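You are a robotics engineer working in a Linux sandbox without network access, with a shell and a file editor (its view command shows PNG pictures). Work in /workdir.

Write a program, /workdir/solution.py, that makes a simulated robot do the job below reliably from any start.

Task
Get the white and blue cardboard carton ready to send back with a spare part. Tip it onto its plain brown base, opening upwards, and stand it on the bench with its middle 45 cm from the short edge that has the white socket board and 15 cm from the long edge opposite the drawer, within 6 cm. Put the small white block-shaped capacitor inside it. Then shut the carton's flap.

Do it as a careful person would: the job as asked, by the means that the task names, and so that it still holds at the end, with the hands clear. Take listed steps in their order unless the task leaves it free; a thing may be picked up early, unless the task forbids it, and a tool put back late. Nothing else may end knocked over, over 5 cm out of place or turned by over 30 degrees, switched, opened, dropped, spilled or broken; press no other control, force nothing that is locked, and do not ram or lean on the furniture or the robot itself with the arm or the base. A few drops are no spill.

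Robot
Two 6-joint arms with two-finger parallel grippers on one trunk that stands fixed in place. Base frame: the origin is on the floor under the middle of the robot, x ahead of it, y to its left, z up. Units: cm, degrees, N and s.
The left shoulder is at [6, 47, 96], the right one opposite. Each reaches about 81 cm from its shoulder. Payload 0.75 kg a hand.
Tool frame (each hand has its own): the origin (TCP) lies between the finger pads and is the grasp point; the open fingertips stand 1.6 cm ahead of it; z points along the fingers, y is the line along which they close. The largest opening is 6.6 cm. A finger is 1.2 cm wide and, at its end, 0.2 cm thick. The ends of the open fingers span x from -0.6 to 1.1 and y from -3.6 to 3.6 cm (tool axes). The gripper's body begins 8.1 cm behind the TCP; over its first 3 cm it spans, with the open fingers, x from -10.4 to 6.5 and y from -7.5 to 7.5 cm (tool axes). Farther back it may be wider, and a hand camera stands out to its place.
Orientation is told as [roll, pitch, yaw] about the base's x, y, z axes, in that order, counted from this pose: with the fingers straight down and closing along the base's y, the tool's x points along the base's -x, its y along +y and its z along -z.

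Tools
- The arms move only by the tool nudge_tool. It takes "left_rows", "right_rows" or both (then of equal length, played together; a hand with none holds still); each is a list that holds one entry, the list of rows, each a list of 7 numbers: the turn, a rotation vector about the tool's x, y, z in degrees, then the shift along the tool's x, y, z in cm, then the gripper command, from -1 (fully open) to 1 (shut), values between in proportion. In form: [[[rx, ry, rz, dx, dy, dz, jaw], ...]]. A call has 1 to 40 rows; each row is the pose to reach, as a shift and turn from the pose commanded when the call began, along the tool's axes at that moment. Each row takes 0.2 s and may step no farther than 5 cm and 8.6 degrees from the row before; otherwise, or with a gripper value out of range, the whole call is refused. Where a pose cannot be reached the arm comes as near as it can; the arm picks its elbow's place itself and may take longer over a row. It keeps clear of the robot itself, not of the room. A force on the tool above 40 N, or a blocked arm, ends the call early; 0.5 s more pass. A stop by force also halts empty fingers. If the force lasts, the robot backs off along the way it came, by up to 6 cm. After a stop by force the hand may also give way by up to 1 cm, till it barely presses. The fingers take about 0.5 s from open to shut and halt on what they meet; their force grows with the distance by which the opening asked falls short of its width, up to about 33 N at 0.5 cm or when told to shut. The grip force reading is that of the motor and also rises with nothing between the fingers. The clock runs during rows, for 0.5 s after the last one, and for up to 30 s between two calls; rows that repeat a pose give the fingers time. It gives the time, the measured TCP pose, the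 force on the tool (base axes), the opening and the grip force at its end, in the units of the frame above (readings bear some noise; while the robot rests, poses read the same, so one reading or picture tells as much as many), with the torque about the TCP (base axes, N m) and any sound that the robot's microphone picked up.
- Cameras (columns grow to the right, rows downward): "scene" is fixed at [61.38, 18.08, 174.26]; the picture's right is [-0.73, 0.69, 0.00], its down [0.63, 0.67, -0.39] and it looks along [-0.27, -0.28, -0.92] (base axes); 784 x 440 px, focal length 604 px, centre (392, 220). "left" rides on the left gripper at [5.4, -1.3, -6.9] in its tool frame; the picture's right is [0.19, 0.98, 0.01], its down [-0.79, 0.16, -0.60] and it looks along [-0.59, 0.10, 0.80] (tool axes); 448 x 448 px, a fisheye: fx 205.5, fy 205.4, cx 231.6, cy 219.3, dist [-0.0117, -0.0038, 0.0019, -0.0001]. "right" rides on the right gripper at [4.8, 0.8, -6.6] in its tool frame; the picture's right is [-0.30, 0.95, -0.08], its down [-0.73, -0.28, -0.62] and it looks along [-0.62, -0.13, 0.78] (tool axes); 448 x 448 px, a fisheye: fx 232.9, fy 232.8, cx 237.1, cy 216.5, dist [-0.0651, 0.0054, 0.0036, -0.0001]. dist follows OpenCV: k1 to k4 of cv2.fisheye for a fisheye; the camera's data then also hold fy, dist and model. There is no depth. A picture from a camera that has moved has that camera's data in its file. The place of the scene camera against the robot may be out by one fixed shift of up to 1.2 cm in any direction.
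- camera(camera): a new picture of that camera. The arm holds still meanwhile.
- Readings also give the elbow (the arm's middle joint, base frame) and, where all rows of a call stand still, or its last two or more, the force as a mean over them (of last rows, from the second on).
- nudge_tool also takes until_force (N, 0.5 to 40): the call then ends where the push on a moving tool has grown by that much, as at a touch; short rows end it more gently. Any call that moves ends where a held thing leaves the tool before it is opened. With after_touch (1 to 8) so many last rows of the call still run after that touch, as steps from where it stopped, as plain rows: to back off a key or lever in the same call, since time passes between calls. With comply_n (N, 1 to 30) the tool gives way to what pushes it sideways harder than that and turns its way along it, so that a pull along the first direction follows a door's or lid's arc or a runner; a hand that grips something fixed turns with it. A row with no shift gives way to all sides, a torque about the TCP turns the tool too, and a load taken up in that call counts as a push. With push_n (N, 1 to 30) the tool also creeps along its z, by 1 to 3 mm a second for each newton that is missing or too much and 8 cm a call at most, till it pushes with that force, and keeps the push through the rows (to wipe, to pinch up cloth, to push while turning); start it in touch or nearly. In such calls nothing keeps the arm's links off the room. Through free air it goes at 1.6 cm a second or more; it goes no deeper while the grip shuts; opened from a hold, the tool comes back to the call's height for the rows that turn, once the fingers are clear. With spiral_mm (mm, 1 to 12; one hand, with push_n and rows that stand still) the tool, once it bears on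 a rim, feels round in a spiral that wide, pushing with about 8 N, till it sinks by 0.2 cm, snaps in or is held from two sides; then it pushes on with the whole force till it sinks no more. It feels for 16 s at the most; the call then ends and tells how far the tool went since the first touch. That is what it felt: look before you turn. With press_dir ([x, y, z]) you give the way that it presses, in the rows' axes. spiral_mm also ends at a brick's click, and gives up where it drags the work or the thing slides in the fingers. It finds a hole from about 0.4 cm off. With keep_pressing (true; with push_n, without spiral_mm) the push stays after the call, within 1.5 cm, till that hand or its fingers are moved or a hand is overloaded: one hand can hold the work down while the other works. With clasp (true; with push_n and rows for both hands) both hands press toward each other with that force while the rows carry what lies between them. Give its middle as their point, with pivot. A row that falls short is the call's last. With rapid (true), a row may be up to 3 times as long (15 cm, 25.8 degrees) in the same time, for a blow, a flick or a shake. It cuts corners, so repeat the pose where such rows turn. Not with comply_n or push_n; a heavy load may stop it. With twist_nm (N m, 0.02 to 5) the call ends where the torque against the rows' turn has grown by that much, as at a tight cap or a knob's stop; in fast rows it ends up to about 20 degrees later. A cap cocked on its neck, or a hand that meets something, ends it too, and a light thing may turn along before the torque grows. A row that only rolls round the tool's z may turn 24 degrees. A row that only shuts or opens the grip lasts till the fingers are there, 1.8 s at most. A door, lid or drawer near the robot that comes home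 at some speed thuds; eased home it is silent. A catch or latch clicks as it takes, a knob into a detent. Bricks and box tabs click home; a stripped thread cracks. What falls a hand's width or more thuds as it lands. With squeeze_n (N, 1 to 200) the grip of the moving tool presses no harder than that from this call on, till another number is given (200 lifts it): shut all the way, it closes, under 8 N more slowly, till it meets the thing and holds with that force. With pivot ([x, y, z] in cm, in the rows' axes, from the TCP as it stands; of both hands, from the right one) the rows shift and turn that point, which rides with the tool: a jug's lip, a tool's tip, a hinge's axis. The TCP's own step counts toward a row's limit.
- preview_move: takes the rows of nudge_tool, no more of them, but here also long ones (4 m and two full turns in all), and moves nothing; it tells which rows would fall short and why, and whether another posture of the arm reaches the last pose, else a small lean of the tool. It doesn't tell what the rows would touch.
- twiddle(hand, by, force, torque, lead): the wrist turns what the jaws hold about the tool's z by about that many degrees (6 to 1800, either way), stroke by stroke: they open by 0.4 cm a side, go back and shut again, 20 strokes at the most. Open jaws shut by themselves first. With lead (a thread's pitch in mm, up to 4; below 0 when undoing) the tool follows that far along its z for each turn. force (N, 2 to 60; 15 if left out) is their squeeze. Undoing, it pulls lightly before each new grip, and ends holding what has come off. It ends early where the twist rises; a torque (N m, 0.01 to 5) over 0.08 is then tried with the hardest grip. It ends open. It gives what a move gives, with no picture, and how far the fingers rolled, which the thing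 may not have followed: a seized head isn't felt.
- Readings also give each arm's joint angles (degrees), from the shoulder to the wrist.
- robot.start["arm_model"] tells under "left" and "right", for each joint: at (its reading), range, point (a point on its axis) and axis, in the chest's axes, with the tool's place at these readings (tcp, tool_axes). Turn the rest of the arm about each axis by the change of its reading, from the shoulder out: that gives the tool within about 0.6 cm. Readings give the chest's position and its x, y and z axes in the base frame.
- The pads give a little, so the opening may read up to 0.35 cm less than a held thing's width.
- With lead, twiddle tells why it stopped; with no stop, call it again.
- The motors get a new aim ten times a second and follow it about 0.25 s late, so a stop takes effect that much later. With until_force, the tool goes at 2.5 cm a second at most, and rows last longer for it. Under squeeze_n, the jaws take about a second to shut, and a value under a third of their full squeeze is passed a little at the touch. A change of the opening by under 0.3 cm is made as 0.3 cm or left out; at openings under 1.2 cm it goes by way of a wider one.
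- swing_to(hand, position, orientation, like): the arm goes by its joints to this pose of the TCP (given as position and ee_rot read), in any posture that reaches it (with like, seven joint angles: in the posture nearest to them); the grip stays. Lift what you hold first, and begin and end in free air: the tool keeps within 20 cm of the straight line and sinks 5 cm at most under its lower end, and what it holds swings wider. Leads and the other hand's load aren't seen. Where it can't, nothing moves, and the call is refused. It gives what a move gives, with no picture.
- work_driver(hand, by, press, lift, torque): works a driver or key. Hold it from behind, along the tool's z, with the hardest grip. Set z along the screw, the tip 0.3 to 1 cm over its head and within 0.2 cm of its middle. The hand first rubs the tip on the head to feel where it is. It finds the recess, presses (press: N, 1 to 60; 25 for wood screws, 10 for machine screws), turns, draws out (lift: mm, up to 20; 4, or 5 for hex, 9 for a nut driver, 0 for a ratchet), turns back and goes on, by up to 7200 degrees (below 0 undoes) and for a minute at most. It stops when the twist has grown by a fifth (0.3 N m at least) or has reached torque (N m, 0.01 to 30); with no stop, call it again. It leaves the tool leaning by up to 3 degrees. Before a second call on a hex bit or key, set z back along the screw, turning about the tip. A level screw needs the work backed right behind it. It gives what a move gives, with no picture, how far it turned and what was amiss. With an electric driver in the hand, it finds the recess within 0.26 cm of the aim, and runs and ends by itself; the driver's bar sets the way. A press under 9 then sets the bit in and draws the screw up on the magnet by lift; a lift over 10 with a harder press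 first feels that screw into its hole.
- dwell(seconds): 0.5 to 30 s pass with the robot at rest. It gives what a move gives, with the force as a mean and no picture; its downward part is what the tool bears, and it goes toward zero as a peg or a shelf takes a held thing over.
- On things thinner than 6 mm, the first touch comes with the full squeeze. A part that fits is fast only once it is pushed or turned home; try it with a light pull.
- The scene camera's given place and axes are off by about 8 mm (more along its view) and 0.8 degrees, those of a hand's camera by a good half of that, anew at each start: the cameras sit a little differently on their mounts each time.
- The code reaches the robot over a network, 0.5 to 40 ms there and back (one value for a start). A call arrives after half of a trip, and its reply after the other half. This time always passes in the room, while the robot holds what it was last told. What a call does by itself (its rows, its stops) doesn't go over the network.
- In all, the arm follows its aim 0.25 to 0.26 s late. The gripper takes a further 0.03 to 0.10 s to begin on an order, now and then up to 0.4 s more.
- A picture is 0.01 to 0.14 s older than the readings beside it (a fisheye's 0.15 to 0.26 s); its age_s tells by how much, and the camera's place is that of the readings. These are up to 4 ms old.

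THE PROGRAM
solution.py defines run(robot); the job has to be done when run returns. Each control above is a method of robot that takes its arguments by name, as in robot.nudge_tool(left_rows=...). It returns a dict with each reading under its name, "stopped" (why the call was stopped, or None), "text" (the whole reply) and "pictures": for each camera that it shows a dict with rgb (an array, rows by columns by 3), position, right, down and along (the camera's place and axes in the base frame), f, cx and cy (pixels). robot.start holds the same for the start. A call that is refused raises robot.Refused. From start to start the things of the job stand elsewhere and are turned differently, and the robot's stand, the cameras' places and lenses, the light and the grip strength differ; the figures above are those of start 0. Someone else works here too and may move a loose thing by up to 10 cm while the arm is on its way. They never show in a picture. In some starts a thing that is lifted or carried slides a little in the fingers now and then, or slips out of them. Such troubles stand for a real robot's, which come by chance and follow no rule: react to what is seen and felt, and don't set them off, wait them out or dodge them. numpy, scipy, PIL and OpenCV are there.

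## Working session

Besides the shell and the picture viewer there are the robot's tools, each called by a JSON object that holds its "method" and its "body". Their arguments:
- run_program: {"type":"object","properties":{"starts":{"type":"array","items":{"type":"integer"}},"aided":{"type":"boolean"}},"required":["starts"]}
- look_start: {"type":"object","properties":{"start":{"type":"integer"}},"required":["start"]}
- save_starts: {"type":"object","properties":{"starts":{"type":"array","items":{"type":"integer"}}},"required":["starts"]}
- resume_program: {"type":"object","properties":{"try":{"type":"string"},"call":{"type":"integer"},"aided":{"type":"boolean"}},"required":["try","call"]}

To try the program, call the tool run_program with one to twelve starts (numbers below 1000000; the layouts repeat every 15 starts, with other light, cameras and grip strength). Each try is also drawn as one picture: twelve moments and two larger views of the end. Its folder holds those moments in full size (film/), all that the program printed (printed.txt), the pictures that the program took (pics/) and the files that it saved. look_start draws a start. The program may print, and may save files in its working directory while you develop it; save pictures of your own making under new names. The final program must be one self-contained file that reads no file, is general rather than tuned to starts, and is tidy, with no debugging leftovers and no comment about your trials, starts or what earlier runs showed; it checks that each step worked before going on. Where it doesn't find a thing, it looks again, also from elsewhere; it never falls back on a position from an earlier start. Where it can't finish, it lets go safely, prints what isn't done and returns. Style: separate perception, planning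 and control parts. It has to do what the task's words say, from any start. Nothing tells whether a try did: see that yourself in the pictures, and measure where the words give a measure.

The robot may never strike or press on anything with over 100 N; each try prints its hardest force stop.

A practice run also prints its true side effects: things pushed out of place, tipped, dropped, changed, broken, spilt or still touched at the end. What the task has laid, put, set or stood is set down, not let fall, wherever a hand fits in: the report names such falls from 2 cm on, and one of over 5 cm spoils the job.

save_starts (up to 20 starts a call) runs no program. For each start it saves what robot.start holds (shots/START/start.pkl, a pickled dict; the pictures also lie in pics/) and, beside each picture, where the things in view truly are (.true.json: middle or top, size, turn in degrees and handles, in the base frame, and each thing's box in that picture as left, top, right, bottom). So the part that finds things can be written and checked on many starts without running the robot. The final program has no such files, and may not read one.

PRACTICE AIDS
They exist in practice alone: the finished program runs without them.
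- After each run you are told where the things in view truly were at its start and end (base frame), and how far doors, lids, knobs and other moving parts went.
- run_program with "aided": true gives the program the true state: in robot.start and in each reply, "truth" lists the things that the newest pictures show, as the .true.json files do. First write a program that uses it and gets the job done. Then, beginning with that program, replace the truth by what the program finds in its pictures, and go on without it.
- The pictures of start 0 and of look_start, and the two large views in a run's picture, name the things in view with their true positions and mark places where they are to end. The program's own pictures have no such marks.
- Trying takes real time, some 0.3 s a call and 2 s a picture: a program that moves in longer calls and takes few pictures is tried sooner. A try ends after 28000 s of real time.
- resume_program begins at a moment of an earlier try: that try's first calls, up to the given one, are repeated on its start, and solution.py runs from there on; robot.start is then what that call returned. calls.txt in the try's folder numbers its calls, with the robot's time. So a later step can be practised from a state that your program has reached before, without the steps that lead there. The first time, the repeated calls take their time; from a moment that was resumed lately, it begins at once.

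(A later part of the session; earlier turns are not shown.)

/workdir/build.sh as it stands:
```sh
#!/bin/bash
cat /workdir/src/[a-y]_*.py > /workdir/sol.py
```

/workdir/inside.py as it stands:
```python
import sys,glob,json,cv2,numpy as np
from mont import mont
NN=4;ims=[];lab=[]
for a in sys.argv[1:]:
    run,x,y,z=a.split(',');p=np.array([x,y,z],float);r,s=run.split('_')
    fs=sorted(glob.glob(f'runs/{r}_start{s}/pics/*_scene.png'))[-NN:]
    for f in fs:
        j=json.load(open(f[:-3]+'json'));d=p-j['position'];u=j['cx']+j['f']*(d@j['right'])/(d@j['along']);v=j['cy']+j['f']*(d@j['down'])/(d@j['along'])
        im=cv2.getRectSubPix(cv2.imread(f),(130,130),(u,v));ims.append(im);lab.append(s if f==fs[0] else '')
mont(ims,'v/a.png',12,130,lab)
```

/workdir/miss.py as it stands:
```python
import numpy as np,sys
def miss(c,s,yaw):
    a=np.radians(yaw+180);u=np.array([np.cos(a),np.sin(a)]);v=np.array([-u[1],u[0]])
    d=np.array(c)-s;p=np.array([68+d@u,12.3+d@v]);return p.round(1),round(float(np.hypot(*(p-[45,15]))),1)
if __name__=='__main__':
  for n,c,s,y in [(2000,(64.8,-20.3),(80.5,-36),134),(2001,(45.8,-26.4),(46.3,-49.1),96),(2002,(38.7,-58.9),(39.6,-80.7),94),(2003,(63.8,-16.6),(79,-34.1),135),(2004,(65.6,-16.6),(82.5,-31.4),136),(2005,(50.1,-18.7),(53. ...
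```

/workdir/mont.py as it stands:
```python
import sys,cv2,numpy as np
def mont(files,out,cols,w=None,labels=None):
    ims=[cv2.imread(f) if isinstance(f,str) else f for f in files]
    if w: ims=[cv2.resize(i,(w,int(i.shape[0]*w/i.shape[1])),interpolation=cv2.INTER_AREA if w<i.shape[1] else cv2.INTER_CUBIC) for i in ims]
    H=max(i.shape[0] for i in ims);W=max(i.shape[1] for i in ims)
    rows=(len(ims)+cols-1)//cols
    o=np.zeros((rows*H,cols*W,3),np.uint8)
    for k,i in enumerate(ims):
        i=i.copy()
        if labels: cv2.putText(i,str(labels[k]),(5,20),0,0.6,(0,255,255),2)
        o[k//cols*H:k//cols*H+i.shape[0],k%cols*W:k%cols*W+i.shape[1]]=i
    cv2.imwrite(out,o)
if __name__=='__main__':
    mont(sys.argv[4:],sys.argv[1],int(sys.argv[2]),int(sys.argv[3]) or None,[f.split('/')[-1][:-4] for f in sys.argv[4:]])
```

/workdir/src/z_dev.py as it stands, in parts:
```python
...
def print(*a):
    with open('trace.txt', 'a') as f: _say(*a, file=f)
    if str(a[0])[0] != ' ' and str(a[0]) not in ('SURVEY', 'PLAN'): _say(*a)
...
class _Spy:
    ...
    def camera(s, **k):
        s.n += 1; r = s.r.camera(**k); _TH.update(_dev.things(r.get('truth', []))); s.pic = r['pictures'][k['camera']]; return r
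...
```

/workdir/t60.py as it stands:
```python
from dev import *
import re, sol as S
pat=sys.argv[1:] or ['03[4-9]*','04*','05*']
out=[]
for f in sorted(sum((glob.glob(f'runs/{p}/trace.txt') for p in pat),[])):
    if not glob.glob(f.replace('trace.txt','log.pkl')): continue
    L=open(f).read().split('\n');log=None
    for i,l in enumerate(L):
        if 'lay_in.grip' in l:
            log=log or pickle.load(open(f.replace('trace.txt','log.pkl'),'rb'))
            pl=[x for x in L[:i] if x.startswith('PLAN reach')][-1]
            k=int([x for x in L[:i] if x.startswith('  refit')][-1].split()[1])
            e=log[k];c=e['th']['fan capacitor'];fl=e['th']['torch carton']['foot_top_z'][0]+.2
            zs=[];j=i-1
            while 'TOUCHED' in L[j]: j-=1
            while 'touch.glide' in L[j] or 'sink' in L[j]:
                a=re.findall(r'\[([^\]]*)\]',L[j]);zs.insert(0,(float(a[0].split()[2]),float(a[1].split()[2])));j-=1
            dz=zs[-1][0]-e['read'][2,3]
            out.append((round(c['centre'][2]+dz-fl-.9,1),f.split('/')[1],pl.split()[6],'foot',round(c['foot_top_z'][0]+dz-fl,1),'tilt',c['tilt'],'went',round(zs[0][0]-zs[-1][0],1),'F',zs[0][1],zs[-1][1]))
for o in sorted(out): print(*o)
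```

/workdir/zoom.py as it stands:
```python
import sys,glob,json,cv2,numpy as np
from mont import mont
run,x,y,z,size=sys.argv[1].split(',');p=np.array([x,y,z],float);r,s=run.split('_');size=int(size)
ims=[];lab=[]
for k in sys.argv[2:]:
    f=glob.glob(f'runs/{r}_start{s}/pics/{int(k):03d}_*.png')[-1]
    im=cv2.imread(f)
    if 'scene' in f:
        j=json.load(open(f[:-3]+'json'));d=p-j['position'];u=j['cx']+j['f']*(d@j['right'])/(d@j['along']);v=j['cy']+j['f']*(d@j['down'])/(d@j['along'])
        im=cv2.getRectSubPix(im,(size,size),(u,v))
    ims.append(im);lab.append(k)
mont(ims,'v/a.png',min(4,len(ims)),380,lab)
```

```bash
cd /workdir && python t60.py '060*'; for s in 306 320 3002; do echo == $s; grep -n "PLAN reach" -A28 runs/060_start$s/trace.txt | grep -E "PLAN reach|touch|lay_in.grip|refit" | tail -14 | sed -E 's/ +/ /g' | cut -c1-130; done; for s in 273 279 306 318 320 324 317 3002; do echo $s $(grep -E "^SURVEY" runs/060_start$s/trace.txt | grep -oE "miss [0-9.]+" | tr -d 'mis'); done
```

```text
1.0 060_start317 1.9 foot -0.2 tilt 37 went 1.4 F 5.0 10.0
1.1 060_start279 1.6 foot -0.6 tilt 51 went 2.1 F 6.0 10.0
1.2 060_start320 1.8 foot -0.1 tilt 31 went 0.9 F 4.0 10.0
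1.4 060_start3002 1.9 foot -0.2 tilt 42 went 1.2 F 4.0 9.0
1.5 060_start273 0.9 foot -0.1 tilt 38 went 0.7 F 5.0 10.0
1.5 060_start324 1.8 foot 0.1 tilt 40 went 1.4 F 5.0 10.0
1.6 060_start318 2.4 foot -0.1 tilt 44 went 2.7 F 5.0 10.0
2.8 060_start306 2.0 foot 0.7 tilt 66 went 0.4 F 5.0 15.0
== 306
123:PLAN reach into the carton right 2.0 z [-0.3 -0.5 -0.8]
128- refit 33 [98. 11. 97. 57.] [ 64. -14.5 79.7] tilt 0.1 flap 115.3 | true low 75.7 tilt 0.1 flap 115.0 err [0.1 0. 0.4][ 1.2 -1
132- refit 35 [99. 12. 97. 49.] [ 64. -14.5 79.7] tilt 0.1 flap 115.2 | true low 75.7 tilt 0.1 flap 115.0 err [0.1 0. 0.4][ 1.2 -1
134- 114 touch.glide r 5 t 217.7 [ 62.3 -12.8 79.7] F [-5. -4. 5.] w 2.24 g 11.4 
135- 115 touch.glide r 3 t 218.8 [ 62.4 -12.8 79.6] F [-1. -0. 5.] w 2.24 g 11.6 
136- 116 touch.glide r 3 t 219.9 [ 62.4 -12.7 79.5] F [0. 2. 7.] w 2.24 g 11.4 
137- 117 touch.glide r 3 t 221.1 [ 62.4 -12.8 79.3] F [ 2. 1. 15.] w 2.24 g 11.7 
138- 118 lay_in.grip r 3 t 223.0 [ 62.4 -12.7 79.5] F [-10. -6. 2.] w 3.1 g 0.2 
140- refit 37 [98. 12. 99. 51.] [ 64.2 -14.3 79.7] tilt 0.1 flap 115.6 | true low 75.7 tilt 0.3 flap 115.7 err [-0.1 -0.3 0.2][ 1.
149- refit 40 [ 98. 32. 99. 100.] [ 64.2 -14.3 79.7] tilt 0.2 flap 116.1 | true low 75.7 tilt 0.3 flap 115.7 err [-0.3 -0.4 0.5][ 
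== 320
123:PLAN reach into the carton right 1.8 z [-0.3 -0.4 -0.9]
127- refit 38 [100. 70. 98. 49.] [ 64.3 -21.6 79.8] tilt 0.1 flap 120.0 | true low 76.5 tilt 0.3 flap 118.3 err [0. 0.2 1.1][-0.3 
130- refit 40 [100. 73. 98. 48.] [ 64.3 -21.6 79.8] tilt 0.0 flap 120.3 | true low 76.5 tilt 0.3 flap 118.3 err [0.2 0.2 1. ][-0.3
132- 123 touch.glide r 5 t 245.6 [ 64.4 -20.2 80.2] F [-13. -7. 4.] w 2.35 g 10.3 
133- 124 touch.glide r 3 t 246.7 [ 64.3 -20.3 79.7] F [-16. -8. 4.] w 2.35 g 10.3 
134- 125 touch.glide r 3 t 247.9 [ 64.3 -20.3 79.5] F [-10. -5. 5.] w 2.35 g 10.7 
135- 126 touch.glide r 3 t 249.0 [ 64.4 -20.2 79.3] F [-19. -11. 6.] w 2.35 g 10.4 
136- 127 touch.glide r 3 t 250.2 [ 64.4 -20.2 79.3] F [-17. -10. 10.] w 2.35 g 10.4 
137- 128 lay_in.grip r 3 t 251.5 [ 64.5 -20.2 79.3] F [-11. -5. 5.] w 3.36 g 0.1 
139- refit 42 [99. 77. 99. 50.] [ 64.5 -21.5 79.8] tilt 0.1 flap 120.2 | true low 76.5 tilt 0.1 flap 118.6 err [-0.1 -0. 1.1][-0.3
148- refit 45 [ 99. 100. 97. 100.] [ 64.5 -21.5 80. ] tilt 0.7 flap 120.1 | true low 76.5 tilt 0.1 flap 118.6 err [-0.8 0.2 0.7][-
== 3002
134:PLAN reach into the carton right 1.9 z [-0.1 -0.5 -0.8]
137- refit 32 [98. 21. 97. 60.] [ 64.2 -17. 79.2] tilt 0.1 flap 113.5 | true low 75.0 tilt 0.1 flap 113.4 err [-0.1 -0.1 -0.7][-0.
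141- refit 34 [99. 23. 97. 54.] [ 64.2 -17. 79.2] tilt 0.1 flap 113.5 | true low 75.0 tilt 0.1 flap 113.4 err [-0.1 -0.2 -0.7][-0.
143- 128 touch.glide r 5 t 232.4 [ 63.4 -16.3 79.2] F [-20. -12. 4.] w 2.32 g 12.4 
144- 129 touch.glide r 3 t 233.6 [ 63.4 -16.3 79. ] F [-15. -9. 5.] w 2.32 g 12.1 
145- 130 touch.glide r 3 t 234.7 [ 63.4 -16.3 78.6] F [-14. -8. 6.] w 2.32 g 12.2 
146- 131 touch.glide r 3 t 235.8 [ 63.4 -16.3 78.3] F [-14. -8. 5.] w 2.32 g 12.1 
147- 132 touch.glide r 3 t 237.0 [ 63.4 -16.2 78.1] F [-15. -9. 7.] w 2.32 g 12.2 
148- 133 touch.glide r 3 t 238.1 [ 63.5 -16.2 78. ] F [-14. -8. 8.] w 2.32 g 12.2 
149- 134 touch.glide r 3 t 239.3 [ 63.5 -16.2 78. ] F [-19. -12. 9.] w 2.32 g 12.4 
150- 135 lay_in.grip r 3 t 241.4 [ 63.6 -16.1 78.3] F [-0. -1. 2.] w 3.19 g 0.0 
152- refit 36 [99. 22. 99. 54.] [ 64.1 -17. 79.2] tilt 0.1 flap 113.3 | true low 75.0 tilt 0.3 flap 113.7 err [ 0.3 0.1 -0.6][-0.2
162- refit 39 [ 97. 49. 99. 100.] [ 64.1 -16.9 79.2] tilt 0.1 flap 114.0 | true low 75.0 tilt 0.3 flap 113.7 err [ 0.2 0.2 -0.6][-
273 18.1 4.0 3.8 3.8
279 16.7 3.5 3.5 3.5 3.8 4.2
306 18.2 3.7 3.7 3.7 3.4 3.4
318 18.8 24.5 2.7 2.7 2.8 2.8
320 21.3 25.8 2.0 2.0 1.7 1.5 2.3
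324 16.5 3.6 3.6 3.6 3.5 3.5
317 26.6 3.4 3.5 3.5 3.0 3.4
3002 26.6 26.6 3.0 3.0 3.1 3.2
```

```bash
cd /workdir && ./build.sh && cp sol.py solution.py && cp sol.py safe_061.py && awk 'length>120' solution.py | wc -l && grep -c "truth\|pickle\|_dev" solution.py; md5sum solution.py
```

```text
0
0
5b7abafd4dec8604845dbfaefef64318  solution.py
```

{"method": "run_program", "body": {"starts": [5000,5001,5002,5003,5004,5005,5006,5007,5008,5009,5010,5011]}}

```text
start 5000: the program ran to its end; ended at 307 s after 171 calls; force stops 0; side effects: none; picture: runs/061_start5000/film.png
truly, at the start (base frame, cm): torch carton middle [53.2, -5.5, 81.9], turned -178.0 degrees; bench back strip top [80.5, -36.0, 76.0], turned 134.0 degrees; fan capacitor middle [45.8, -15.4, 76.9], turned -31.0 degrees; torch carton top [51.0, -3.1, 81.7], turned -178.0 degrees; carton flap middle [59.7, -12.1, 77.6], turned to 89.9 degrees (shut 0.0, open 150.0); plastic cup middle [46.3, 9.3, 80.5], turned 143.0 degrees
truly, at the end (base frame, cm): torch carton middle [64.5, -20.3, 79.4], turned 134.0 degrees; bench back strip top [80.5, -36.0, 76.0], turned 134.0 degrees; torch carton top [64.5, -20.3, 76.1], turned 134.0 degrees; carton flap middle [64.2, -20.0, 82.9], turned to -0.0 degrees (shut 0.0, open 150.0)
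truly, parts that move: carton flap turns from 0 (shut) to 150 (open) degrees: 89.9 at the start, -0 to 110.8 on the way, -0 at the end; iron mains switch turns from -12 (shut) to 12 (open) degrees: -12 at the start, -12 to -12 on the way, -12 at the end
Setback: the carton is not where it was seen.
The carton stands packed and shut at its place.

start 5001: the program ran to its end; ended at 247 s after 148 calls; force stops 0; side effects: none; picture: runs/061_start5001/film.png
truly, at the start (base frame, cm): torch carton middle [48.7, 63.1, 82.1], turned 54.0 degrees; bench back strip top [77.9, 34.6, 76.2], turned 141.0 degrees; fan capacitor middle [44.3, 54.4, 77.1], turned 179.0 degrees; torch carton top [46.2, 65.2, 82.1], turned 54.0 degrees; carton flap middle [55.2, 56.9, 77.3], turned to 89.9 degrees (shut 0.0, open 150.0)
truly, at the end (base frame, cm): torch carton middle [61.8, 50.2, 79.6], turned 69.0 degrees; bench back strip top [77.9, 34.6, 76.2], turned 141.0 degrees; carton flap middle [61.9, 50.7, 83.1], turned to -0.0 degrees (shut 0.0, open 150.0)
truly, parts that move: carton flap turns from 0 (shut) to 150 (open) degrees: 89.9 at the start, -0 to 112.8 on the way, -0 at the end; iron mains switch turns from -12 (shut) to 12 (open) degrees: -12 at the start, -12 to -12 on the way, -12 at the end
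The carton stands packed and shut at its place.

start 5002: the program ran to its end; ended at 246 s after 141 calls; force stops 0; side effects: none; picture: runs/061_start5002/film.png
truly, at the start (base frame, cm): torch carton middle [41.2, 8.1, 79.1], turned 94.0 degrees; bench back strip top [41.9, -40.5, 75.7], turned 94.0 degrees; fan capacitor middle [43.6, -2.9, 76.6], turned -160.0 degrees; torch carton top [41.2, 8.1, 75.8], turned 94.0 degrees; carton flap middle [41.5, 3.2, 88.1], turned to 89.1 degrees (shut 0.0, open 150.0); plastic cup middle [38.7, 20.3, 80.2], turned 39.0 degrees
truly, at the end (base frame, cm): torch carton middle [40.2, -16.2, 79.1], turned 80.0 degrees; bench back strip top [41.9, -40.5, 75.7], turned 94.0 degrees; carton flap middle [40.3, -15.8, 82.6], turned to -0.0 degrees (shut 0.0, open 150.0)
truly, parts that move: carton flap turns from 0 (shut) to 150 (open) degrees: 89.1 at the start, -0 to 115.7 on the way, -0 at the end; iron mains switch turns from -12 (shut) to 12 (open) degrees: -12 at the start, -12 to -12 on the way, -12 at the end
The carton stands packed and shut at its place.

start 5003: the program ran to its end; ended at 308 s after 169 calls; force stops 0; side effects: none; picture: runs/061_start5003/film.png
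truly, at the start (base frame, cm): torch carton middle [46.4, 1.8, 79.9], turned 135.0 degrees; bench back strip top [79.0, -34.1, 76.4], turned 135.0 degrees; fan capacitor middle [47.4, -8.4, 77.3], turned 23.0 degrees; torch carton top [46.4, 1.8, 76.6], turned 135.0 degrees; carton flap middle [49.3, -1.1, 88.7], turned to 81.7 degrees (shut 0.0, open 150.0); plastic cup middle [38.8, 9.8, 80.9], turned 110.0 degrees
truly, at the end (base frame, cm): torch carton middle [64.1, -18.0, 79.9], turned 107.0 degrees; bench back strip top [79.0, -34.1, 76.4], turned 135.0 degrees; carton flap middle [64.0, -17.6, 83.3], turned to -0.0 degrees (shut 0.0, open 150.0)
truly, parts that move: carton flap turns from 0 (shut) to 150 (open) degrees: 81.7 at the start, -0 to 129.6 on the way, -0 at the end; iron mains switch turns from -12 (shut) to 12 (open) degrees: -12 at the start, -12 to -12 on the way, -12 at the end
Setback: the capacitor is not where it was seen.
The carton stands packed and shut at its place.

start 5004: the program ran to its end; ended at 263 s after 146 calls; force stops 0; side effects: none; picture: runs/061_start5004/film.png
truly, at the start (base frame, cm): torch carton middle [55.8, -1.7, 80.1], turned 131.0 degrees; bench back strip top [82.5, -31.4, 75.0], turned 136.0 degrees; fan capacitor middle [42.0, -5.6, 75.9], turned -169.0 degrees; torch carton top [53.7, 0.8, 80.0], turned 131.0 degrees; carton flap middle [61.5, -8.4, 76.5], turned to 75.4 degrees (shut 0.0, open 150.0); plastic cup middle [46.8, 10.2, 79.5], turned 118.0 degrees
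truly, at the end (base frame, cm): torch carton middle [66.1, -16.8, 78.5], turned 136.0 degrees; bench back strip top [82.5, -31.4, 75.0], turned 136.0 degrees; fan capacitor middle [66.8, -16.2, 76.1], turned -48.0 degrees; torch carton top [66.1, -16.8, 75.2], turned 136.0 degrees; carton flap middle [65.7, -16.4, 81.9], turned to -0.0 degrees (shut 0.0, open 150.0)
truly, parts that move: carton flap turns from 0 (shut) to 150 (open) degrees: 75.4 at the start, -0 to 115.6 on the way, -0 at the end; iron mains switch turns from -12 (shut) to 12 (open) degrees: -12 at the start, -12 to -12 on the way, -12 at the end
The carton stands packed and shut at its place.

start 5005: the program ran to its end; ended at 262 s after 167 calls; force stops 0; side effects: none; picture: runs/061_start5005/film.png
truly, at the start (base frame, cm): torch carton middle [51.0, 58.3, 79.4], turned 140.0 degrees; bench back strip top [86.5, 25.1, 76.0], turned 140.0 degrees; fan capacitor middle [53.1, 41.0, 76.8], turned -70.0 degrees; torch carton top [51.0, 58.3, 76.1], turned 140.0 degrees; carton flap middle [53.8, 55.9, 88.2], turned to 76.5 degrees (shut 0.0, open 150.0)
truly, at the end (base frame, cm): torch carton middle [69.0, 39.7, 79.4], turned 66.0 degrees; bench back strip top [86.5, 25.1, 76.0], turned 140.0 degrees; torch carton top [69.0, 39.7, 76.1], turned 66.0 degrees; carton flap middle [69.2, 40.1, 82.8], turned to -0.0 degrees (shut 0.0, open 150.0)
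truly, parts that move: carton flap turns from 0 (shut) to 150 (open) degrees: 76.5 at the start, -0 to 111 on the way, -0 at the end; iron mains switch turns from -12 (shut) to 12 (open) degrees: -12 at the start, -12 to -12 on the way, -12 at the end
The carton stands packed and shut at its place.

start 5006: the program ran to its end; ended at 238 s after 133 calls; force stops 0; side effects: fan capacitor was let fall 3 cm into its place; picture: runs/061_start5006/film.png
truly, at the start (base frame, cm): torch carton middle [54.2, -1.1, 81.4], turned 42.0 degrees; bench back strip top [82.0, -29.9, 75.4], turned 138.0 degrees; fan capacitor middle [48.5, -5.9, 76.2], turned -103.0 degrees; torch carton top [52.2, 1.5, 81.4], turned 42.0 degrees; carton flap middle [59.3, -8.5, 77.1], turned to 84.0 degrees (shut 0.0, open 150.0); plastic cup middle [43.0, 7.9, 79.9], turned 145.0 degrees
truly, at the end (base frame, cm): torch carton middle [64.1, -12.4, 78.8], turned 125.0 degrees; bench back strip top [82.0, -29.9, 75.4], turned 138.0 degrees; torch carton top [64.1, -12.4, 75.5], turned 125.0 degrees; carton flap middle [63.9, -12.1, 82.2], turned to -0.0 degrees (shut 0.0, open 150.0)
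truly, parts that move: carton flap turns from 0 (shut) to 150 (open) degrees: 84 at the start, -0 to 118.5 on the way, -0 at the end; iron mains switch turns from -12 (shut) to 12 (open) degrees: -12 at the start, -12 to -12 on the way, -12 at the end
The carton stands packed and shut at its place.

start 5007: the program ran to its end; ended at 260 s after 147 calls; force stops 0; side effects: none; picture: runs/061_start5007/film.png
truly, at the start (base frame, cm): torch carton middle [40.0, -39.2, 81.7], turned 3.0 degrees; bench back strip top [39.4, -79.6, 75.8], turned 96.0 degrees; fan capacitor middle [29.3, -41.0, 76.7], turned -61.0 degrees; torch carton top [40.1, -35.9, 81.7], turned 3.0 degrees; carton flap middle [39.2, -48.2, 77.1], turned to 88.1 degrees (shut 0.0, open 150.0); plastic cup middle [40.9, -23.1, 80.4], turned 45.0 degrees
truly, at the end (base frame, cm): torch carton middle [38.1, -59.7, 79.3], turned 36.0 degrees; bench back strip top [39.4, -79.6, 75.8], turned 96.0 degrees; carton flap middle [38.5, -59.4, 82.7], turned to -0.0 degrees (shut 0.0, open 150.0)
truly, parts that move: carton flap turns from 0 (shut) to 150 (open) degrees: 88.1 at the start, -0 to 113.7 on the way, -0 at the end; iron mains switch turns from -12 (shut) to 12 (open) degrees: -12 at the start, -12 to -12 on the way, -12 at the end; top left small parts cabinet drawer slides from 0 (shut) to 125 (open) mm: 0 at the start, 0 to 0 on the way, 0 at the end; top second small parts cabinet drawer slides from 0 (shut) to 125 (open) mm: 0 at the start, 0 to 0 on the way, 0 at the end
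Setback: the carton is not where it was seen.
The carton stands packed and shut at its place.

start 5008: the program ran to its end; ended at 349 s after 220 calls; force stops 1, the hardest at 59 N; side effects: none; picture: runs/061_start5008/film.png
truly, at the start (base frame, cm): torch carton middle [38.0, -36.8, 81.0], turned 90.0 degrees; bench back strip top [39.3, -78.9, 76.0], turned 96.0 degrees; fan capacitor middle [25.6, -45.9, 76.9], turned -100.0 degrees; torch carton top [38.0, -33.5, 81.0], turned 90.0 degrees; carton flap middle [38.1, -45.7, 77.0], turned to 81.3 degrees (shut 0.0, open 150.0); plastic cup middle [38.7, -24.7, 80.5], turned 61.0 degrees
truly, at the end (base frame, cm): torch carton middle [39.7, -60.5, 79.4], turned 51.0 degrees; bench back strip top [39.3, -78.9, 76.0], turned 96.0 degrees; carton flap middle [39.9, -60.2, 82.9], turned to -0.0 degrees (shut 0.0, open 150.0)
truly, parts that move: carton flap turns from 0 (shut) to 150 (open) degrees: 81.3 at the start, -0 to 114.4 on the way, -0 at the end; iron mains switch turns from -12 (shut) to 12 (open) degrees: -12 at the start, -12 to -12 on the way, -12 at the end; top left small parts cabinet drawer slides from 0 (shut) to 125 (open) mm: 0 at the start, 0 to 0 on the way, 0 at the end
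Setback: stopped in row 4 (right hand): the held thing left the tool; the commanded pose is now the measured one.
Setback: stopped in row 1 (right hand): the force on the tool passed its limit at 59 N (the readings are from after the stop); the commanded pose is now the measured one.
Setback: the capacitor is not where it was seen.
The carton stands packed and shut at its place.

start 5009: the program ran to its end; ended at 310 s after 168 calls; force stops 0; side effects: none; picture: runs/061_start5009/film.png
truly, at the start (base frame, cm): torch carton middle [53.7, -0.8, 81.0], turned 120.0 degrees; bench back strip top [77.4, -32.5, 76.0], turned 130.0 degrees; fan capacitor middle [36.4, 0.7, 76.9], turned -74.0 degrees; torch carton top [52.1, 2.1, 81.0], turned 120.0 degrees; carton flap middle [58.2, -8.5, 76.2], turned to 90.1 degrees (shut 0.0, open 150.0); plastic cup middle [48.5, 14.0, 80.5], turned 88.0 degrees
truly, at the end (base frame, cm): torch carton middle [62.7, -16.7, 79.4], turned 131.0 degrees; bench back strip top [77.4, -32.5, 76.0], turned 130.0 degrees; fan capacitor middle [63.0, -16.4, 77.1], turned 137.0 degrees; torch carton top [62.7, -16.7, 76.2], turned 131.0 degrees; carton flap middle [62.4, -16.3, 82.9], turned to -0.0 degrees (shut 0.0, open 150.0)
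truly, parts that move: carton flap turns from 0 (shut) to 150 (open) degrees: 90.1 at the start, -0 to 113.1 on the way, -0 at the end; iron mains switch turns from -12 (shut) to 12 (open) degrees: -12 at the start, -12 to -12 on the way, -12 at the end
The carton stands packed and shut at its place.

start 5010: the program ran to its end; ended at 251 s after 145 calls; force stops 0; side effects: none; picture: runs/061_start5010/film.png
truly, at the start (base frame, cm): torch carton middle [37.2, 11.6, 80.3], turned 96.0 degrees; bench back strip top [39.4, -37.0, 76.9], turned 96.0 degrees; fan capacitor middle [27.9, -1.7, 77.8], turned 67.0 degrees; torch carton top [37.2, 11.6, 77.0], turned 96.0 degrees; carton flap middle [37.5, 8.6, 88.9], turned to 69.7 degrees (shut 0.0, open 150.0); plastic cup middle [35.8, 22.8, 81.4], turned 131.0 degrees
truly, at the end (base frame, cm): torch carton middle [36.0, -15.6, 80.3], turned 95.0 degrees; bench back strip top [39.4, -37.0, 76.9], turned 96.0 degrees; carton flap middle [36.0, -15.2, 83.8], turned to -0.0 degrees (shut 0.0, open 150.0)
truly, parts that move: carton flap turns from 0 (shut) to 150 (open) degrees: 69.7 at the start, -0 to 120.3 on the way, -0 at the end; iron mains switch turns from -12 (shut) to 12 (open) degrees: -12 at the start, -12 to -12 on the way, -12 at the end
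The carton stands packed and shut at its place.

start 5011: the program ran to its end; ended at 266 s after 158 calls; force stops 0; side effects: none; picture: runs/061_start5011/film.png
truly, at the start (base frame, cm): torch carton middle [39.8, -40.3, 80.3], turned 77.0 degrees; bench back strip top [39.3, -78.4, 75.3], turned 95.0 degrees; fan capacitor middle [25.2, -38.1, 76.2], turned -47.0 degrees; torch carton top [40.5, -37.1, 80.3], turned 78.0 degrees; carton flap middle [37.9, -49.1, 75.7], turned to 87.8 degrees (shut 0.0, open 150.0); plastic cup middle [40.3, -24.1, 79.8], turned 131.0 degrees
truly, at the end (base frame, cm): torch carton middle [38.1, -55.7, 78.7], turned 6.0 degrees; bench back strip top [39.3, -78.4, 75.3], turned 95.0 degrees; carton flap middle [38.5, -55.6, 82.2], turned to -0.0 degrees (shut 0.0, open 150.0); top left small parts cabinet drawer middle [18.5, 91.7, 112.7], slid to 0.0 (shut 0.0, open 12.5)
truly, parts that move: carton flap turns from 0 (shut) to 150 (open) degrees: 87.8 at the start, -0 to 110.9 on the way, -0 at the end; top left small parts cabinet drawer slides from 0 (shut) to 125 (open) mm: 0 at the start, 0 to 0 on the way, 0 at the end; iron mains switch turns from -12 (shut) to 12 (open) degrees: -12 at the start, -12 to -12 on the way, -12 at the end
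Setback: the capacitor is not where it was seen.
The carton stands packed and shut at its place.
```

```bash
cd /workdir && python - <<'E'
from miss import miss
for n,c,s,y in [(5000,(64.5,-20.3),(80.5,-36),134),(5001,(61.8,50.2),(77.9,34.6),141),(5002,(40.2,-16.2),(41.9,-40.5),94),(5003,(64.1,-18),(79,-34.1),135),(5004,(66.1,-16.8),(82.5,-31.4),136),(5005,(69,39.7),(86.5,25.1),140),(5006,(64.1,-12.4),(82,-29.9),138),(5007,(38.1,-59.7),(39.4,-79.6),96),(5008,(39.7,-60.5),(39.3,-78.9),96),(5009,(62.7,-16.7),(77.4,-32.5),130),(5010,(36,-15.6),(39.4,-37),96),(5011,(38.1,-55.7),(39.3,-78.4),95)]:
    print(n, miss(c,s,y))
E
python inside.py 061_5000,64.5,-20.3,79 061_5001,61.8,50.2,79 061_5002,40.2,-16.2,79 061_5003,64.1,-18,79 061_5005,69,39.7,79 061_5006,64.1,-12.4,79 061_5007,38.1,-59.7,79 061_5008,39.7,-60.5,79 061_5010,36,-15.6,79 061_5011,38.1,-55.7,79; grep -n "stop" runs/061_start5008/calls.txt | cut -c1-200; ls runs/061_start5008/pics/*.png | xargs -n1 basename | sed 's/.png//' | tr '\n' ' '
```

```text
5000 (array([45.6, 11.7]), 3.4)
5001 (array([45.7, 14.3]), 1.0)
5002 (array([43.6, 12.3]), 3.0)
5003 (array([46.1, 13.1]), 2.1)
5004 (array([46.1, 11.4]), 3.7)
5005 (array([45.2, 12.2]), 2.8)
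5006 (array([43. , 13.3]), 2.6)
5007 (array([48.1, 13.1]), 3.6)
5008 (array([49.7, 14.6]), 4.8)
5009 (array([46.4, 11.2]), 4.1)
5010 (array([46.4, 11.2]), 4.1)
5011 (array([45.3, 13.1]), 1.9)
000_left 000_right 000_scene 003_scene 007_scene 008_right 012_scene 018_scene 019_right 022_scene 023_right 025_scene 026_right 028_scene 029_right 035_scene 036_right 040_scene 041_right 043_scene 044_right 055_scene 061_scene 062_right 065_scene 066_right 068_scene 069_right 077_scene 081_right 083_right 111_scene 117_scene 118_right 121_scene 122_right 124_scene 125_right 127_scene 128_right 133_scene 134_right 136_scene 137_right 139_scene 140_right 152_scene 155_right 158_right 162_right 165_scene 169_scene 170_right 171_right 173_right 193_scene 194_right 196_scene 197_right 209_scene 210_right 213_scene 217_scene 218_right 222_scene 223_right 225_scene 226_right 240_scene 241_right 244_scene 
```

View /workdir/v/a.png

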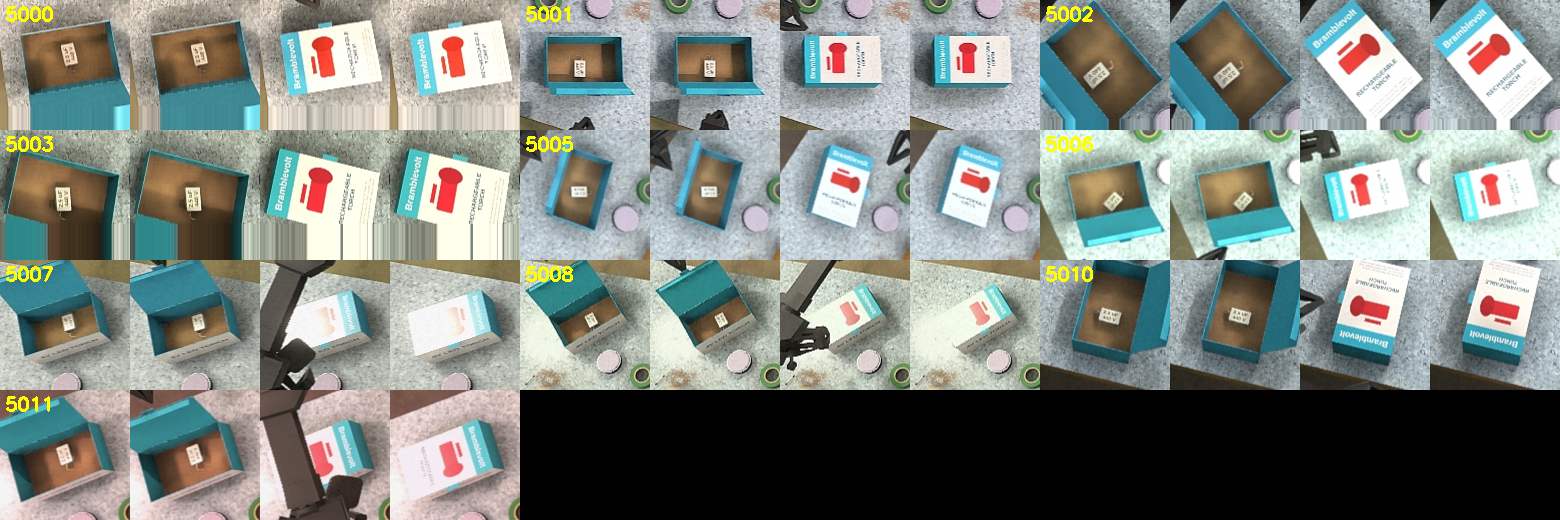

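```bash
cd /workdir && sed -n 70,104p runs/061_start5008/calls.txt | tr '\n' ';'; python zoom.py 061_5008,32,-52,78,220 77 81 83 111 152 155 165 173; ls runs/061_start5008/film
```

```text
70 119.5 s nudge_tool;71 119.5 s camera;72 121.7 s nudge_tool;73 123.3 s nudge_tool;74 124.4 s nudge_tool;75 125.5 s nudge_tool;76 126.7 s nudge_tool;77 127.8 s nudge_tool;78 129.0 s nudge_tool;79 129.9 s nudge_tool;80 130.8 s nudge_tool;81 131.8 s nudge_tool;82 132.7 s nudge_tool;83 133.7 s nudge_tool;84 134.6 s nudge_tool;85 135.5 s nudge_tool;86 137.9 s nudge_tool;87 140.1 s nudge_tool;88 141.7 s nudge_tool;89 143.4 s nudge_tool;90 144.9 s nudge_tool;91 145.7 s nudge_tool;92 147.0 s nudge_tool;93 148.4 s nudge_tool;94 152.4 s nudge_tool;95 152.5 s camera;96 160.4 s nudge_tool;97 164.7 s nudge_tool;98 166.4 s nudge_tool;99 167.5 s nudge_tool;100 167.6 s camera;101 167.7 s camera;102 169.2 s nudge_tool;103 171.1 s nudge_tool;104 171.1 s camera;00_0s.png
01_28s.png
02_57s.png
03_84s.png
04_107s.png
05_152s.png
06_189s.png
07_244s.png
08_279s.png
09_300s.png
10_334s.png
11_349s.png
```

View /workdir/v/a.png

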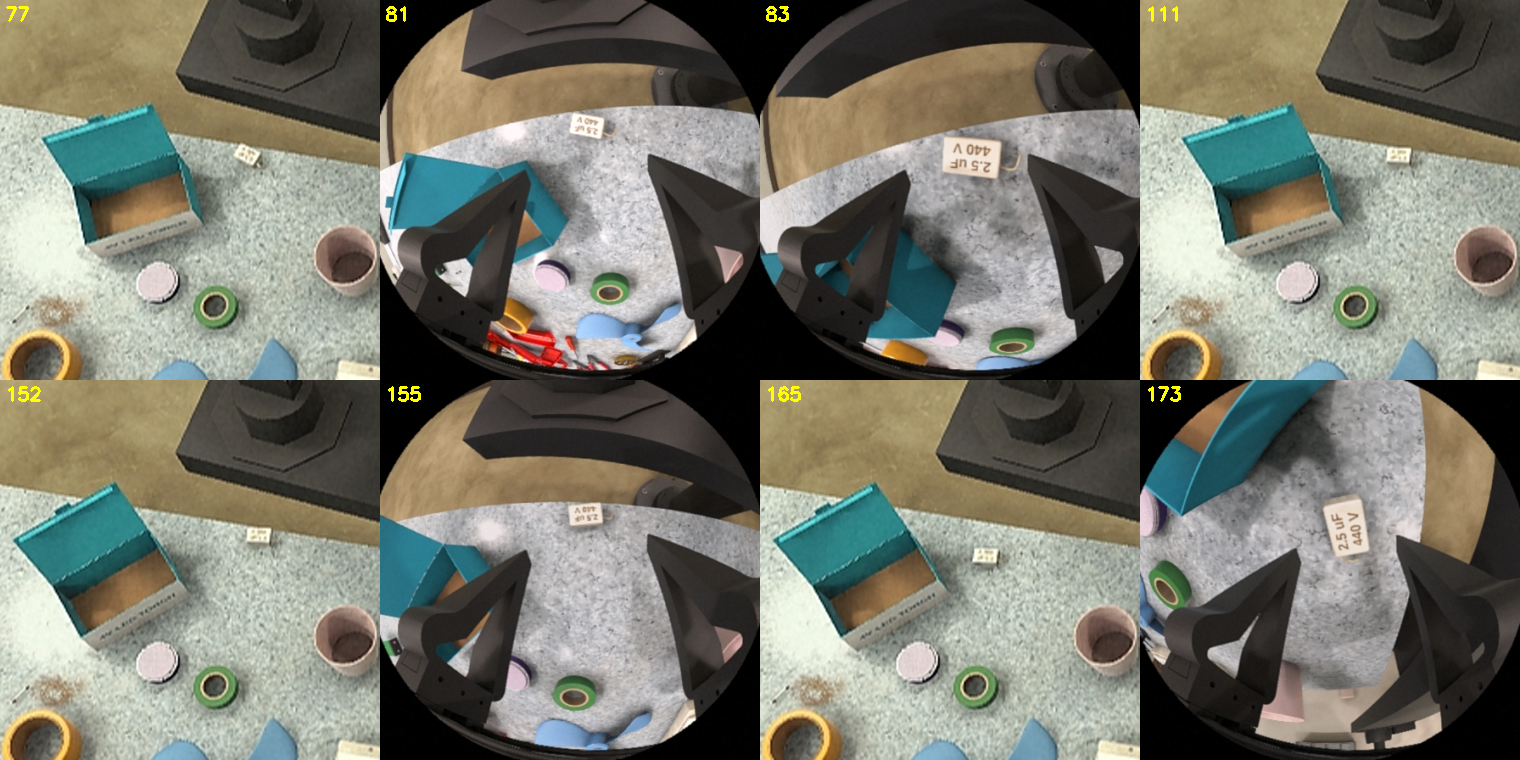

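```bash
cd /workdir && cat > solution.py <<'E'
def run(robot):
    s = robot.start
    print([s[k] for k in ("right_position", "right_ee_rot", "right_force", "right_width", "right_grip_force", "stopped", "right_joint angles")])
    r = robot.camera(camera="right")
    for t in r["truth"]:
        if "capac" in str(t)[:80]:
            print(str(t)[:300])
E
```

```text
(no output)
```

{"method": "resume_program", "body": {"try": "061_start5008", "call": 87, "aided": true}}

```text
start 5008: the program ran to its end; ended at 140 s after 1 calls; force stops 0; side effects: none; picture: runs/062_start5008/film.png
truly, at the start (base frame, cm): torch carton middle [38.0, -36.8, 81.0], turned 90.0 degrees; bench back strip top [39.3, -78.9, 76.0], turned 96.0 degrees; fan capacitor middle [25.6, -45.9, 76.9], turned -100.0 degrees; torch carton top [38.0, -33.5, 81.0], turned 90.0 degrees; carton flap middle [38.1, -45.7, 77.0], turned to 81.3 degrees (shut 0.0, open 150.0); plastic cup middle [38.7, -24.7, 80.5], turned 61.0 degrees
truly, at the end (base frame, cm): torch carton middle [38.5, -58.7, 79.4], turned 36.0 degrees; bench back strip top [39.3, -78.9, 76.0], turned 96.0 degrees; fan capacitor middle [25.0, -45.5, 76.9], turned -74.0 degrees; torch carton top [38.5, -58.7, 76.1], turned 36.0 degrees; carton flap middle [32.8, -62.8, 88.0], turned to 111.9 degrees (shut 0.0, open 150.0); spirit pad tin middle [48.4, -52.1, 76.9], turned 59.0 degrees; insulating tape middle [49.5, -42.4, 76.9], turned 89.0 degrees; plastic cup middle [38.7, -24.7, 80.5], turned 61.0 degrees; fan rotor middle [63.5, -34.8, 77.7], turned 127.0 degrees; glass fuse middle [58.3, -70.2, 76.3], turned 158.0 degrees; tape roll middle [64.6, -62.7, 78.3], turned 63.0 degrees
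truly, parts that move: carton flap turns from 0 (shut) to 150 (open) degrees: 81.3 at the start, 81.3 to 111.9 on the way, 111.9 at the end; iron mains switch turns from -12 (shut) to 12 (open) degrees: -12 at the start, -12 to -12 on the way, -12 at the end
[[28.56, -45.12, 78.85], [-8.2, 18.3, 2.1], [-3.2, -0.1, -0.4], 2.32, 0.0, 'stopped in row 4 (right hand): the held thing left the tool; the commanded pose is now the measured one', [9.8, 15.3, 0.0, 133.8, -7.4, 50.4, 12.1]]
{'name': 'fan capacitor', 'centre': [25.0, -45.5, 76.9], 'size': [5.3, 2.4, 1.8], 'yaw': -74.0, 'tilt': 0, 'foot_top_z': [76.0, 77.8]}
```

{"method": "resume_program", "body": {"try": "061_start5008", "call": 89, "aided": true}}

```text
start 5008: the program ran to its end; ended at 143 s after 1 calls; force stops 0; side effects: none; picture: runs/063_start5008/film.png
truly, at the start (base frame, cm): torch carton middle [38.0, -36.8, 81.0], turned 90.0 degrees; bench back strip top [39.3, -78.9, 76.0], turned 96.0 degrees; fan capacitor middle [25.6, -45.9, 76.9], turned -100.0 degrees; torch carton top [38.0, -33.5, 81.0], turned 90.0 degrees; carton flap middle [38.1, -45.7, 77.0], turned to 81.3 degrees (shut 0.0, open 150.0); plastic cup middle [38.7, -24.7, 80.5], turned 61.0 degrees
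truly, at the end (base frame, cm): torch carton middle [38.5, -58.7, 79.4], turned 36.0 degrees; bench back strip top [39.3, -78.9, 76.0], turned 96.0 degrees; fan capacitor middle [25.0, -45.5, 76.9], turned -74.0 degrees; torch carton top [38.5, -58.7, 76.1], turned 36.0 degrees; carton flap middle [32.8, -62.8, 88.0], turned to 111.9 degrees (shut 0.0, open 150.0); spirit pad tin middle [48.4, -52.1, 76.9], turned 59.0 degrees; insulating tape middle [49.5, -42.4, 76.9], turned 89.0 degrees; plastic cup middle [38.7, -24.7, 80.5], turned 61.0 degrees; fan rotor middle [63.5, -34.8, 77.7], turned 127.0 degrees; glass fuse middle [58.3, -70.2, 76.3], turned 158.0 degrees; tape roll middle [64.6, -62.7, 78.3], turned 63.0 degrees; top left small parts cabinet drawer middle [16.8, 91.0, 113.4], slid to 0.0 (shut 0.0, open 12.5)
truly, parts that move: carton flap turns from 0 (shut) to 150 (open) degrees: 81.3 at the start, 81.3 to 111.9 on the way, 111.9 at the end; top left small parts cabinet drawer slides from 0 (shut) to 125 (open) mm: 0 at the start, 0 to 0 on the way, 0 at the end
[[26.52, -46.59, 81.99], [-8.5, 19.0, 1.7], [12.4, 2.6, -7.0], 0.0, 17.8, None, [7.5, 7.1, 0.0, 137.2, -7.9, 55.8, 10.0]]
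{'name': 'fan capacitor', 'centre': [25.0, -45.5, 76.9], 'size': [5.3, 2.4, 1.8], 'yaw': -74.0, 'tilt': 0, 'foot_top_z': [76.0, 77.8]}
```

{"method": "resume_program", "body": {"try": "061_start5008", "call": 91, "aided": true}}

```text
start 5008: the program ran to its end; ended at 146 s after 1 calls; force stops 1, the hardest at 59 N; side effects: capacitor box is still touched; picture: runs/064_start5008/film.png
truly, at the start (base frame, cm): torch carton middle [38.0, -36.8, 81.0], turned 90.0 degrees; bench back strip top [39.3, -78.9, 76.0], turned 96.0 degrees; fan capacitor middle [25.6, -45.9, 76.9], turned -100.0 degrees; torch carton top [38.0, -33.5, 81.0], turned 90.0 degrees; carton flap middle [38.1, -45.7, 77.0], turned to 81.3 degrees (shut 0.0, open 150.0); plastic cup middle [38.7, -24.7, 80.5], turned 61.0 degrees
truly, at the end (base frame, cm): torch carton middle [38.5, -58.7, 79.4], turned 36.0 degrees; bench back strip top [39.3, -78.9, 76.0], turned 96.0 degrees; fan capacitor middle [25.1, -45.5, 76.9], turned -77.0 degrees; torch carton top [38.5, -58.7, 76.1], turned 36.0 degrees; carton flap middle [32.8, -62.8, 88.0], turned to 111.9 degrees (shut 0.0, open 150.0); spirit pad tin middle [48.4, -52.1, 76.9], turned 59.0 degrees; insulating tape middle [49.5, -42.4, 76.9], turned 89.0 degrees; plastic cup middle [38.7, -24.7, 80.5], turned 61.0 degrees; fan rotor middle [63.5, -34.8, 77.7], turned 127.0 degrees; glass fuse middle [58.3, -70.2, 76.3], turned 158.0 degrees; tape roll middle [64.6, -62.7, 78.3], turned 63.0 degrees; top left small parts cabinet drawer middle [16.8, 91.0, 113.4], slid to 0.0 (shut 0.0, open 12.5)
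truly, parts that move: carton flap turns from 0 (shut) to 150 (open) degrees: 81.3 at the start, 81.3 to 111.9 on the way, 111.9 at the end; top left small parts cabinet drawer slides from 0 (shut) to 125 (open) mm: 0 at the start, 0 to 0 on the way, 0 at the end
[[26.32, -47.08, 79.27], [-8.4, 19.5, 2.1], [-1.1, -0.1, -4.3], 1.12, 0.1, 'stopped in row 1 (right hand): the force on the tool passed its limit at 59 N (the readings are from after the stop); the commanded pose is now the measured one', [6.6, 12.4, 0.0, 138.2, -9.1, 49.9, 10.1]]
{'name': 'fan capacitor', 'centre': [25.1, -45.5, 76.9], 'size': [5.3, 2.4, 1.8], 'yaw': -77.0, 'tilt': 0, 'foot_top_z': [76.0, 77.8]}
```

```bash
cd /workdir && ls runs/061_start5006/pics/*.png | xargs -n1 basename | sed 's/.png//' | tail -22| tr '\n' ' '; sed -n 68,108p runs/061_start5006/calls.txt | tr '\n' ';' | sed 's/nudge_tool/n/g'
```

```text
074_right 076_scene 077_right 083_scene 087_right 089_right 103_scene 104_right 108_scene 109_right 118_scene 119_right 123_scene 129_scene 130_right 133_scene 134_right 136_scene 137_right 149_scene 150_right 152_scene 68 123.4 s n;69 129.3 s n;70 129.3 s camera;71 138.3 s n;72 140.4 s n;73 140.5 s camera;74 144.1 s n;75 144.1 s camera;76 146.2 s n;77 147.7 s n;78 148.9 s n;79 150.0 s n;80 150.9 s n;81 151.8 s n;82 152.8 s n;83 156.1 s n;84 158.2 s n;85 163.2 s n;86 164.3 s n;87 164.3 s camera;88 164.5 s camera;89 166.1 s n;90 167.2 s n;91 169.4 s n;92 169.4 s camera;93 169.6 s camera;94 171.0 s n;95 172.5 s n;96 173.7 s n;97 174.8 s n;98 175.9 s n;99 178.1 s n;100 180.6 s n;101 180.6 s camera;102 180.8 s camera;103 182.3 s n;104 187.6 s n;105 188.7 s n;106 188.7 s camera;107 194.2 s n;108 199.3 s n;
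```

```bash
cd /workdir && python zoom.py 061_5006,62,-12,80,130 89 108 109 119; sed -i 's/if "capac" in str(t)\[:80\]:/if "capac" in str(t)[:80] or "torch carton" in str(t)[:80]:/' solution.py
```

```text
(no output)
```

View /workdir/v/a.png

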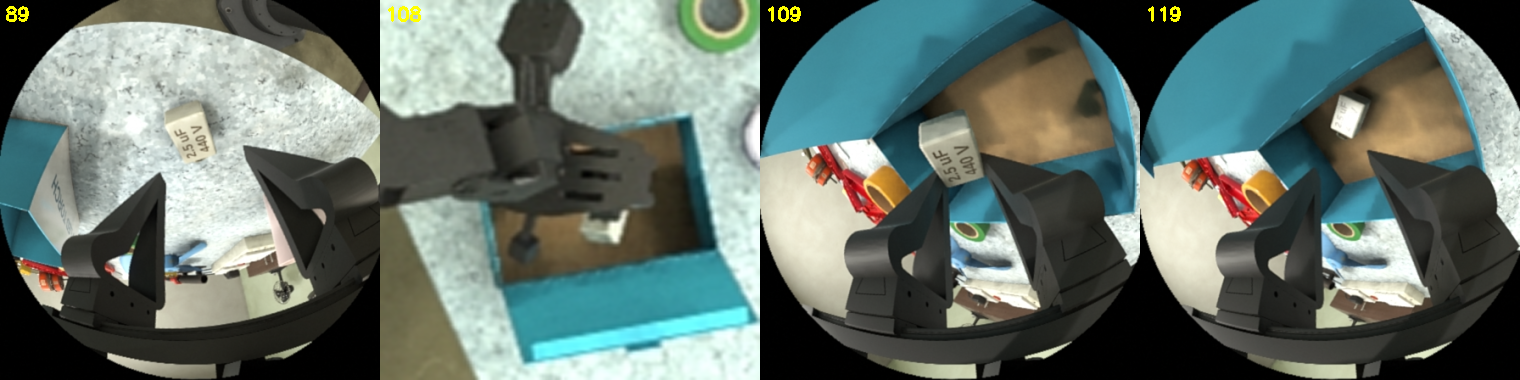

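{"method": "resume_program", "body": {"try": "061_start5006", "call": 98, "aided": true}}

```text
start 5006: the program ran to its end; ended at 176 s after 1 calls; force stops 0; side effects: capacitor box is still touched; torch box is still touched; picture: runs/065_start5006/film.png
truly, at the start (base frame, cm): torch carton middle [54.2, -1.1, 81.4], turned 42.0 degrees; bench back strip top [82.0, -29.9, 75.4], turned 138.0 degrees; fan capacitor middle [48.5, -5.9, 76.2], turned -103.0 degrees; torch carton top [52.2, 1.5, 81.4], turned 42.0 degrees; carton flap middle [59.3, -8.5, 77.1], turned to 84.0 degrees (shut 0.0, open 150.0); plastic cup middle [43.0, 7.9, 79.9], turned 145.0 degrees
truly, at the end (base frame, cm): torch carton middle [64.5, -12.7, 78.7], turned 122.0 degrees; bench back strip top [82.0, -29.9, 75.4], turned 138.0 degrees; fan capacitor middle [65.4, -12.9, 79.2], turned -86.0 degrees; torch carton top [64.5, -12.7, 75.5], turned 122.0 degrees; carton flap middle [68.5, -19.0, 87.1], turned to 118.3 degrees (shut 0.0, open 150.0); spirit pad tin middle [76.2, -2.8, 76.3], turned 116.0 degrees; insulating tape middle [68.4, 4.2, 76.3], turned 136.0 degrees; glass fuse middle [88.2, -7.4, 75.6], turned -90.0 degrees; tape roll middle [84.7, 3.2, 77.6], turned 142.0 degrees; plastic cup middle [43.0, 7.9, 79.9], turned 145.0 degrees; fan rotor middle [70.3, 19.5, 77.0], turned -173.0 degrees; red screwdriver middle [91.8, 17.8, 76.2], turned 55.0 degrees; torch barrel middle [101.0, 8.7, 76.7], turned 174.0 degrees
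truly, parts that move: carton flap turns from 0 (shut) to 150 (open) degrees: 84 at the start, 84 to 118.3 on the way, 118.3 at the end; iron mains switch turns from -12 (shut) to 12 (open) degrees: -12 at the start, -12 to -12 on the way, -12 at the end
[[64.63, -11.65, 79.74], [-34.9, 0.5, 105.9], [-10.6, -6.2, 14.4], 2.33, 9.9, None, [34.2, 60.6, 0.0, 47.8, -17.1, 39.5, -61.7]]
{'name': 'torch carton', 'centre': [64.5, -12.7, 78.7], 'size': [10.0, 16.0, 6.9], 'yaw': 122.0, 'tilt': 0, 'foot_top_z': [75.3, 82.2]}
{'name': 'fan capacitor', 'centre': [65.4, -12.9, 79.2], 'size': [5.3, 2.4, 1.8], 'yaw': -86.0, 'tilt': 40, 'foot_top_z': [77.0, 81.3]}
{'name': 'torch carton', 'top': [64.5, -12.7, 75.5], 'size': [9.2, 15.2], 'yaw': 122.0}
```

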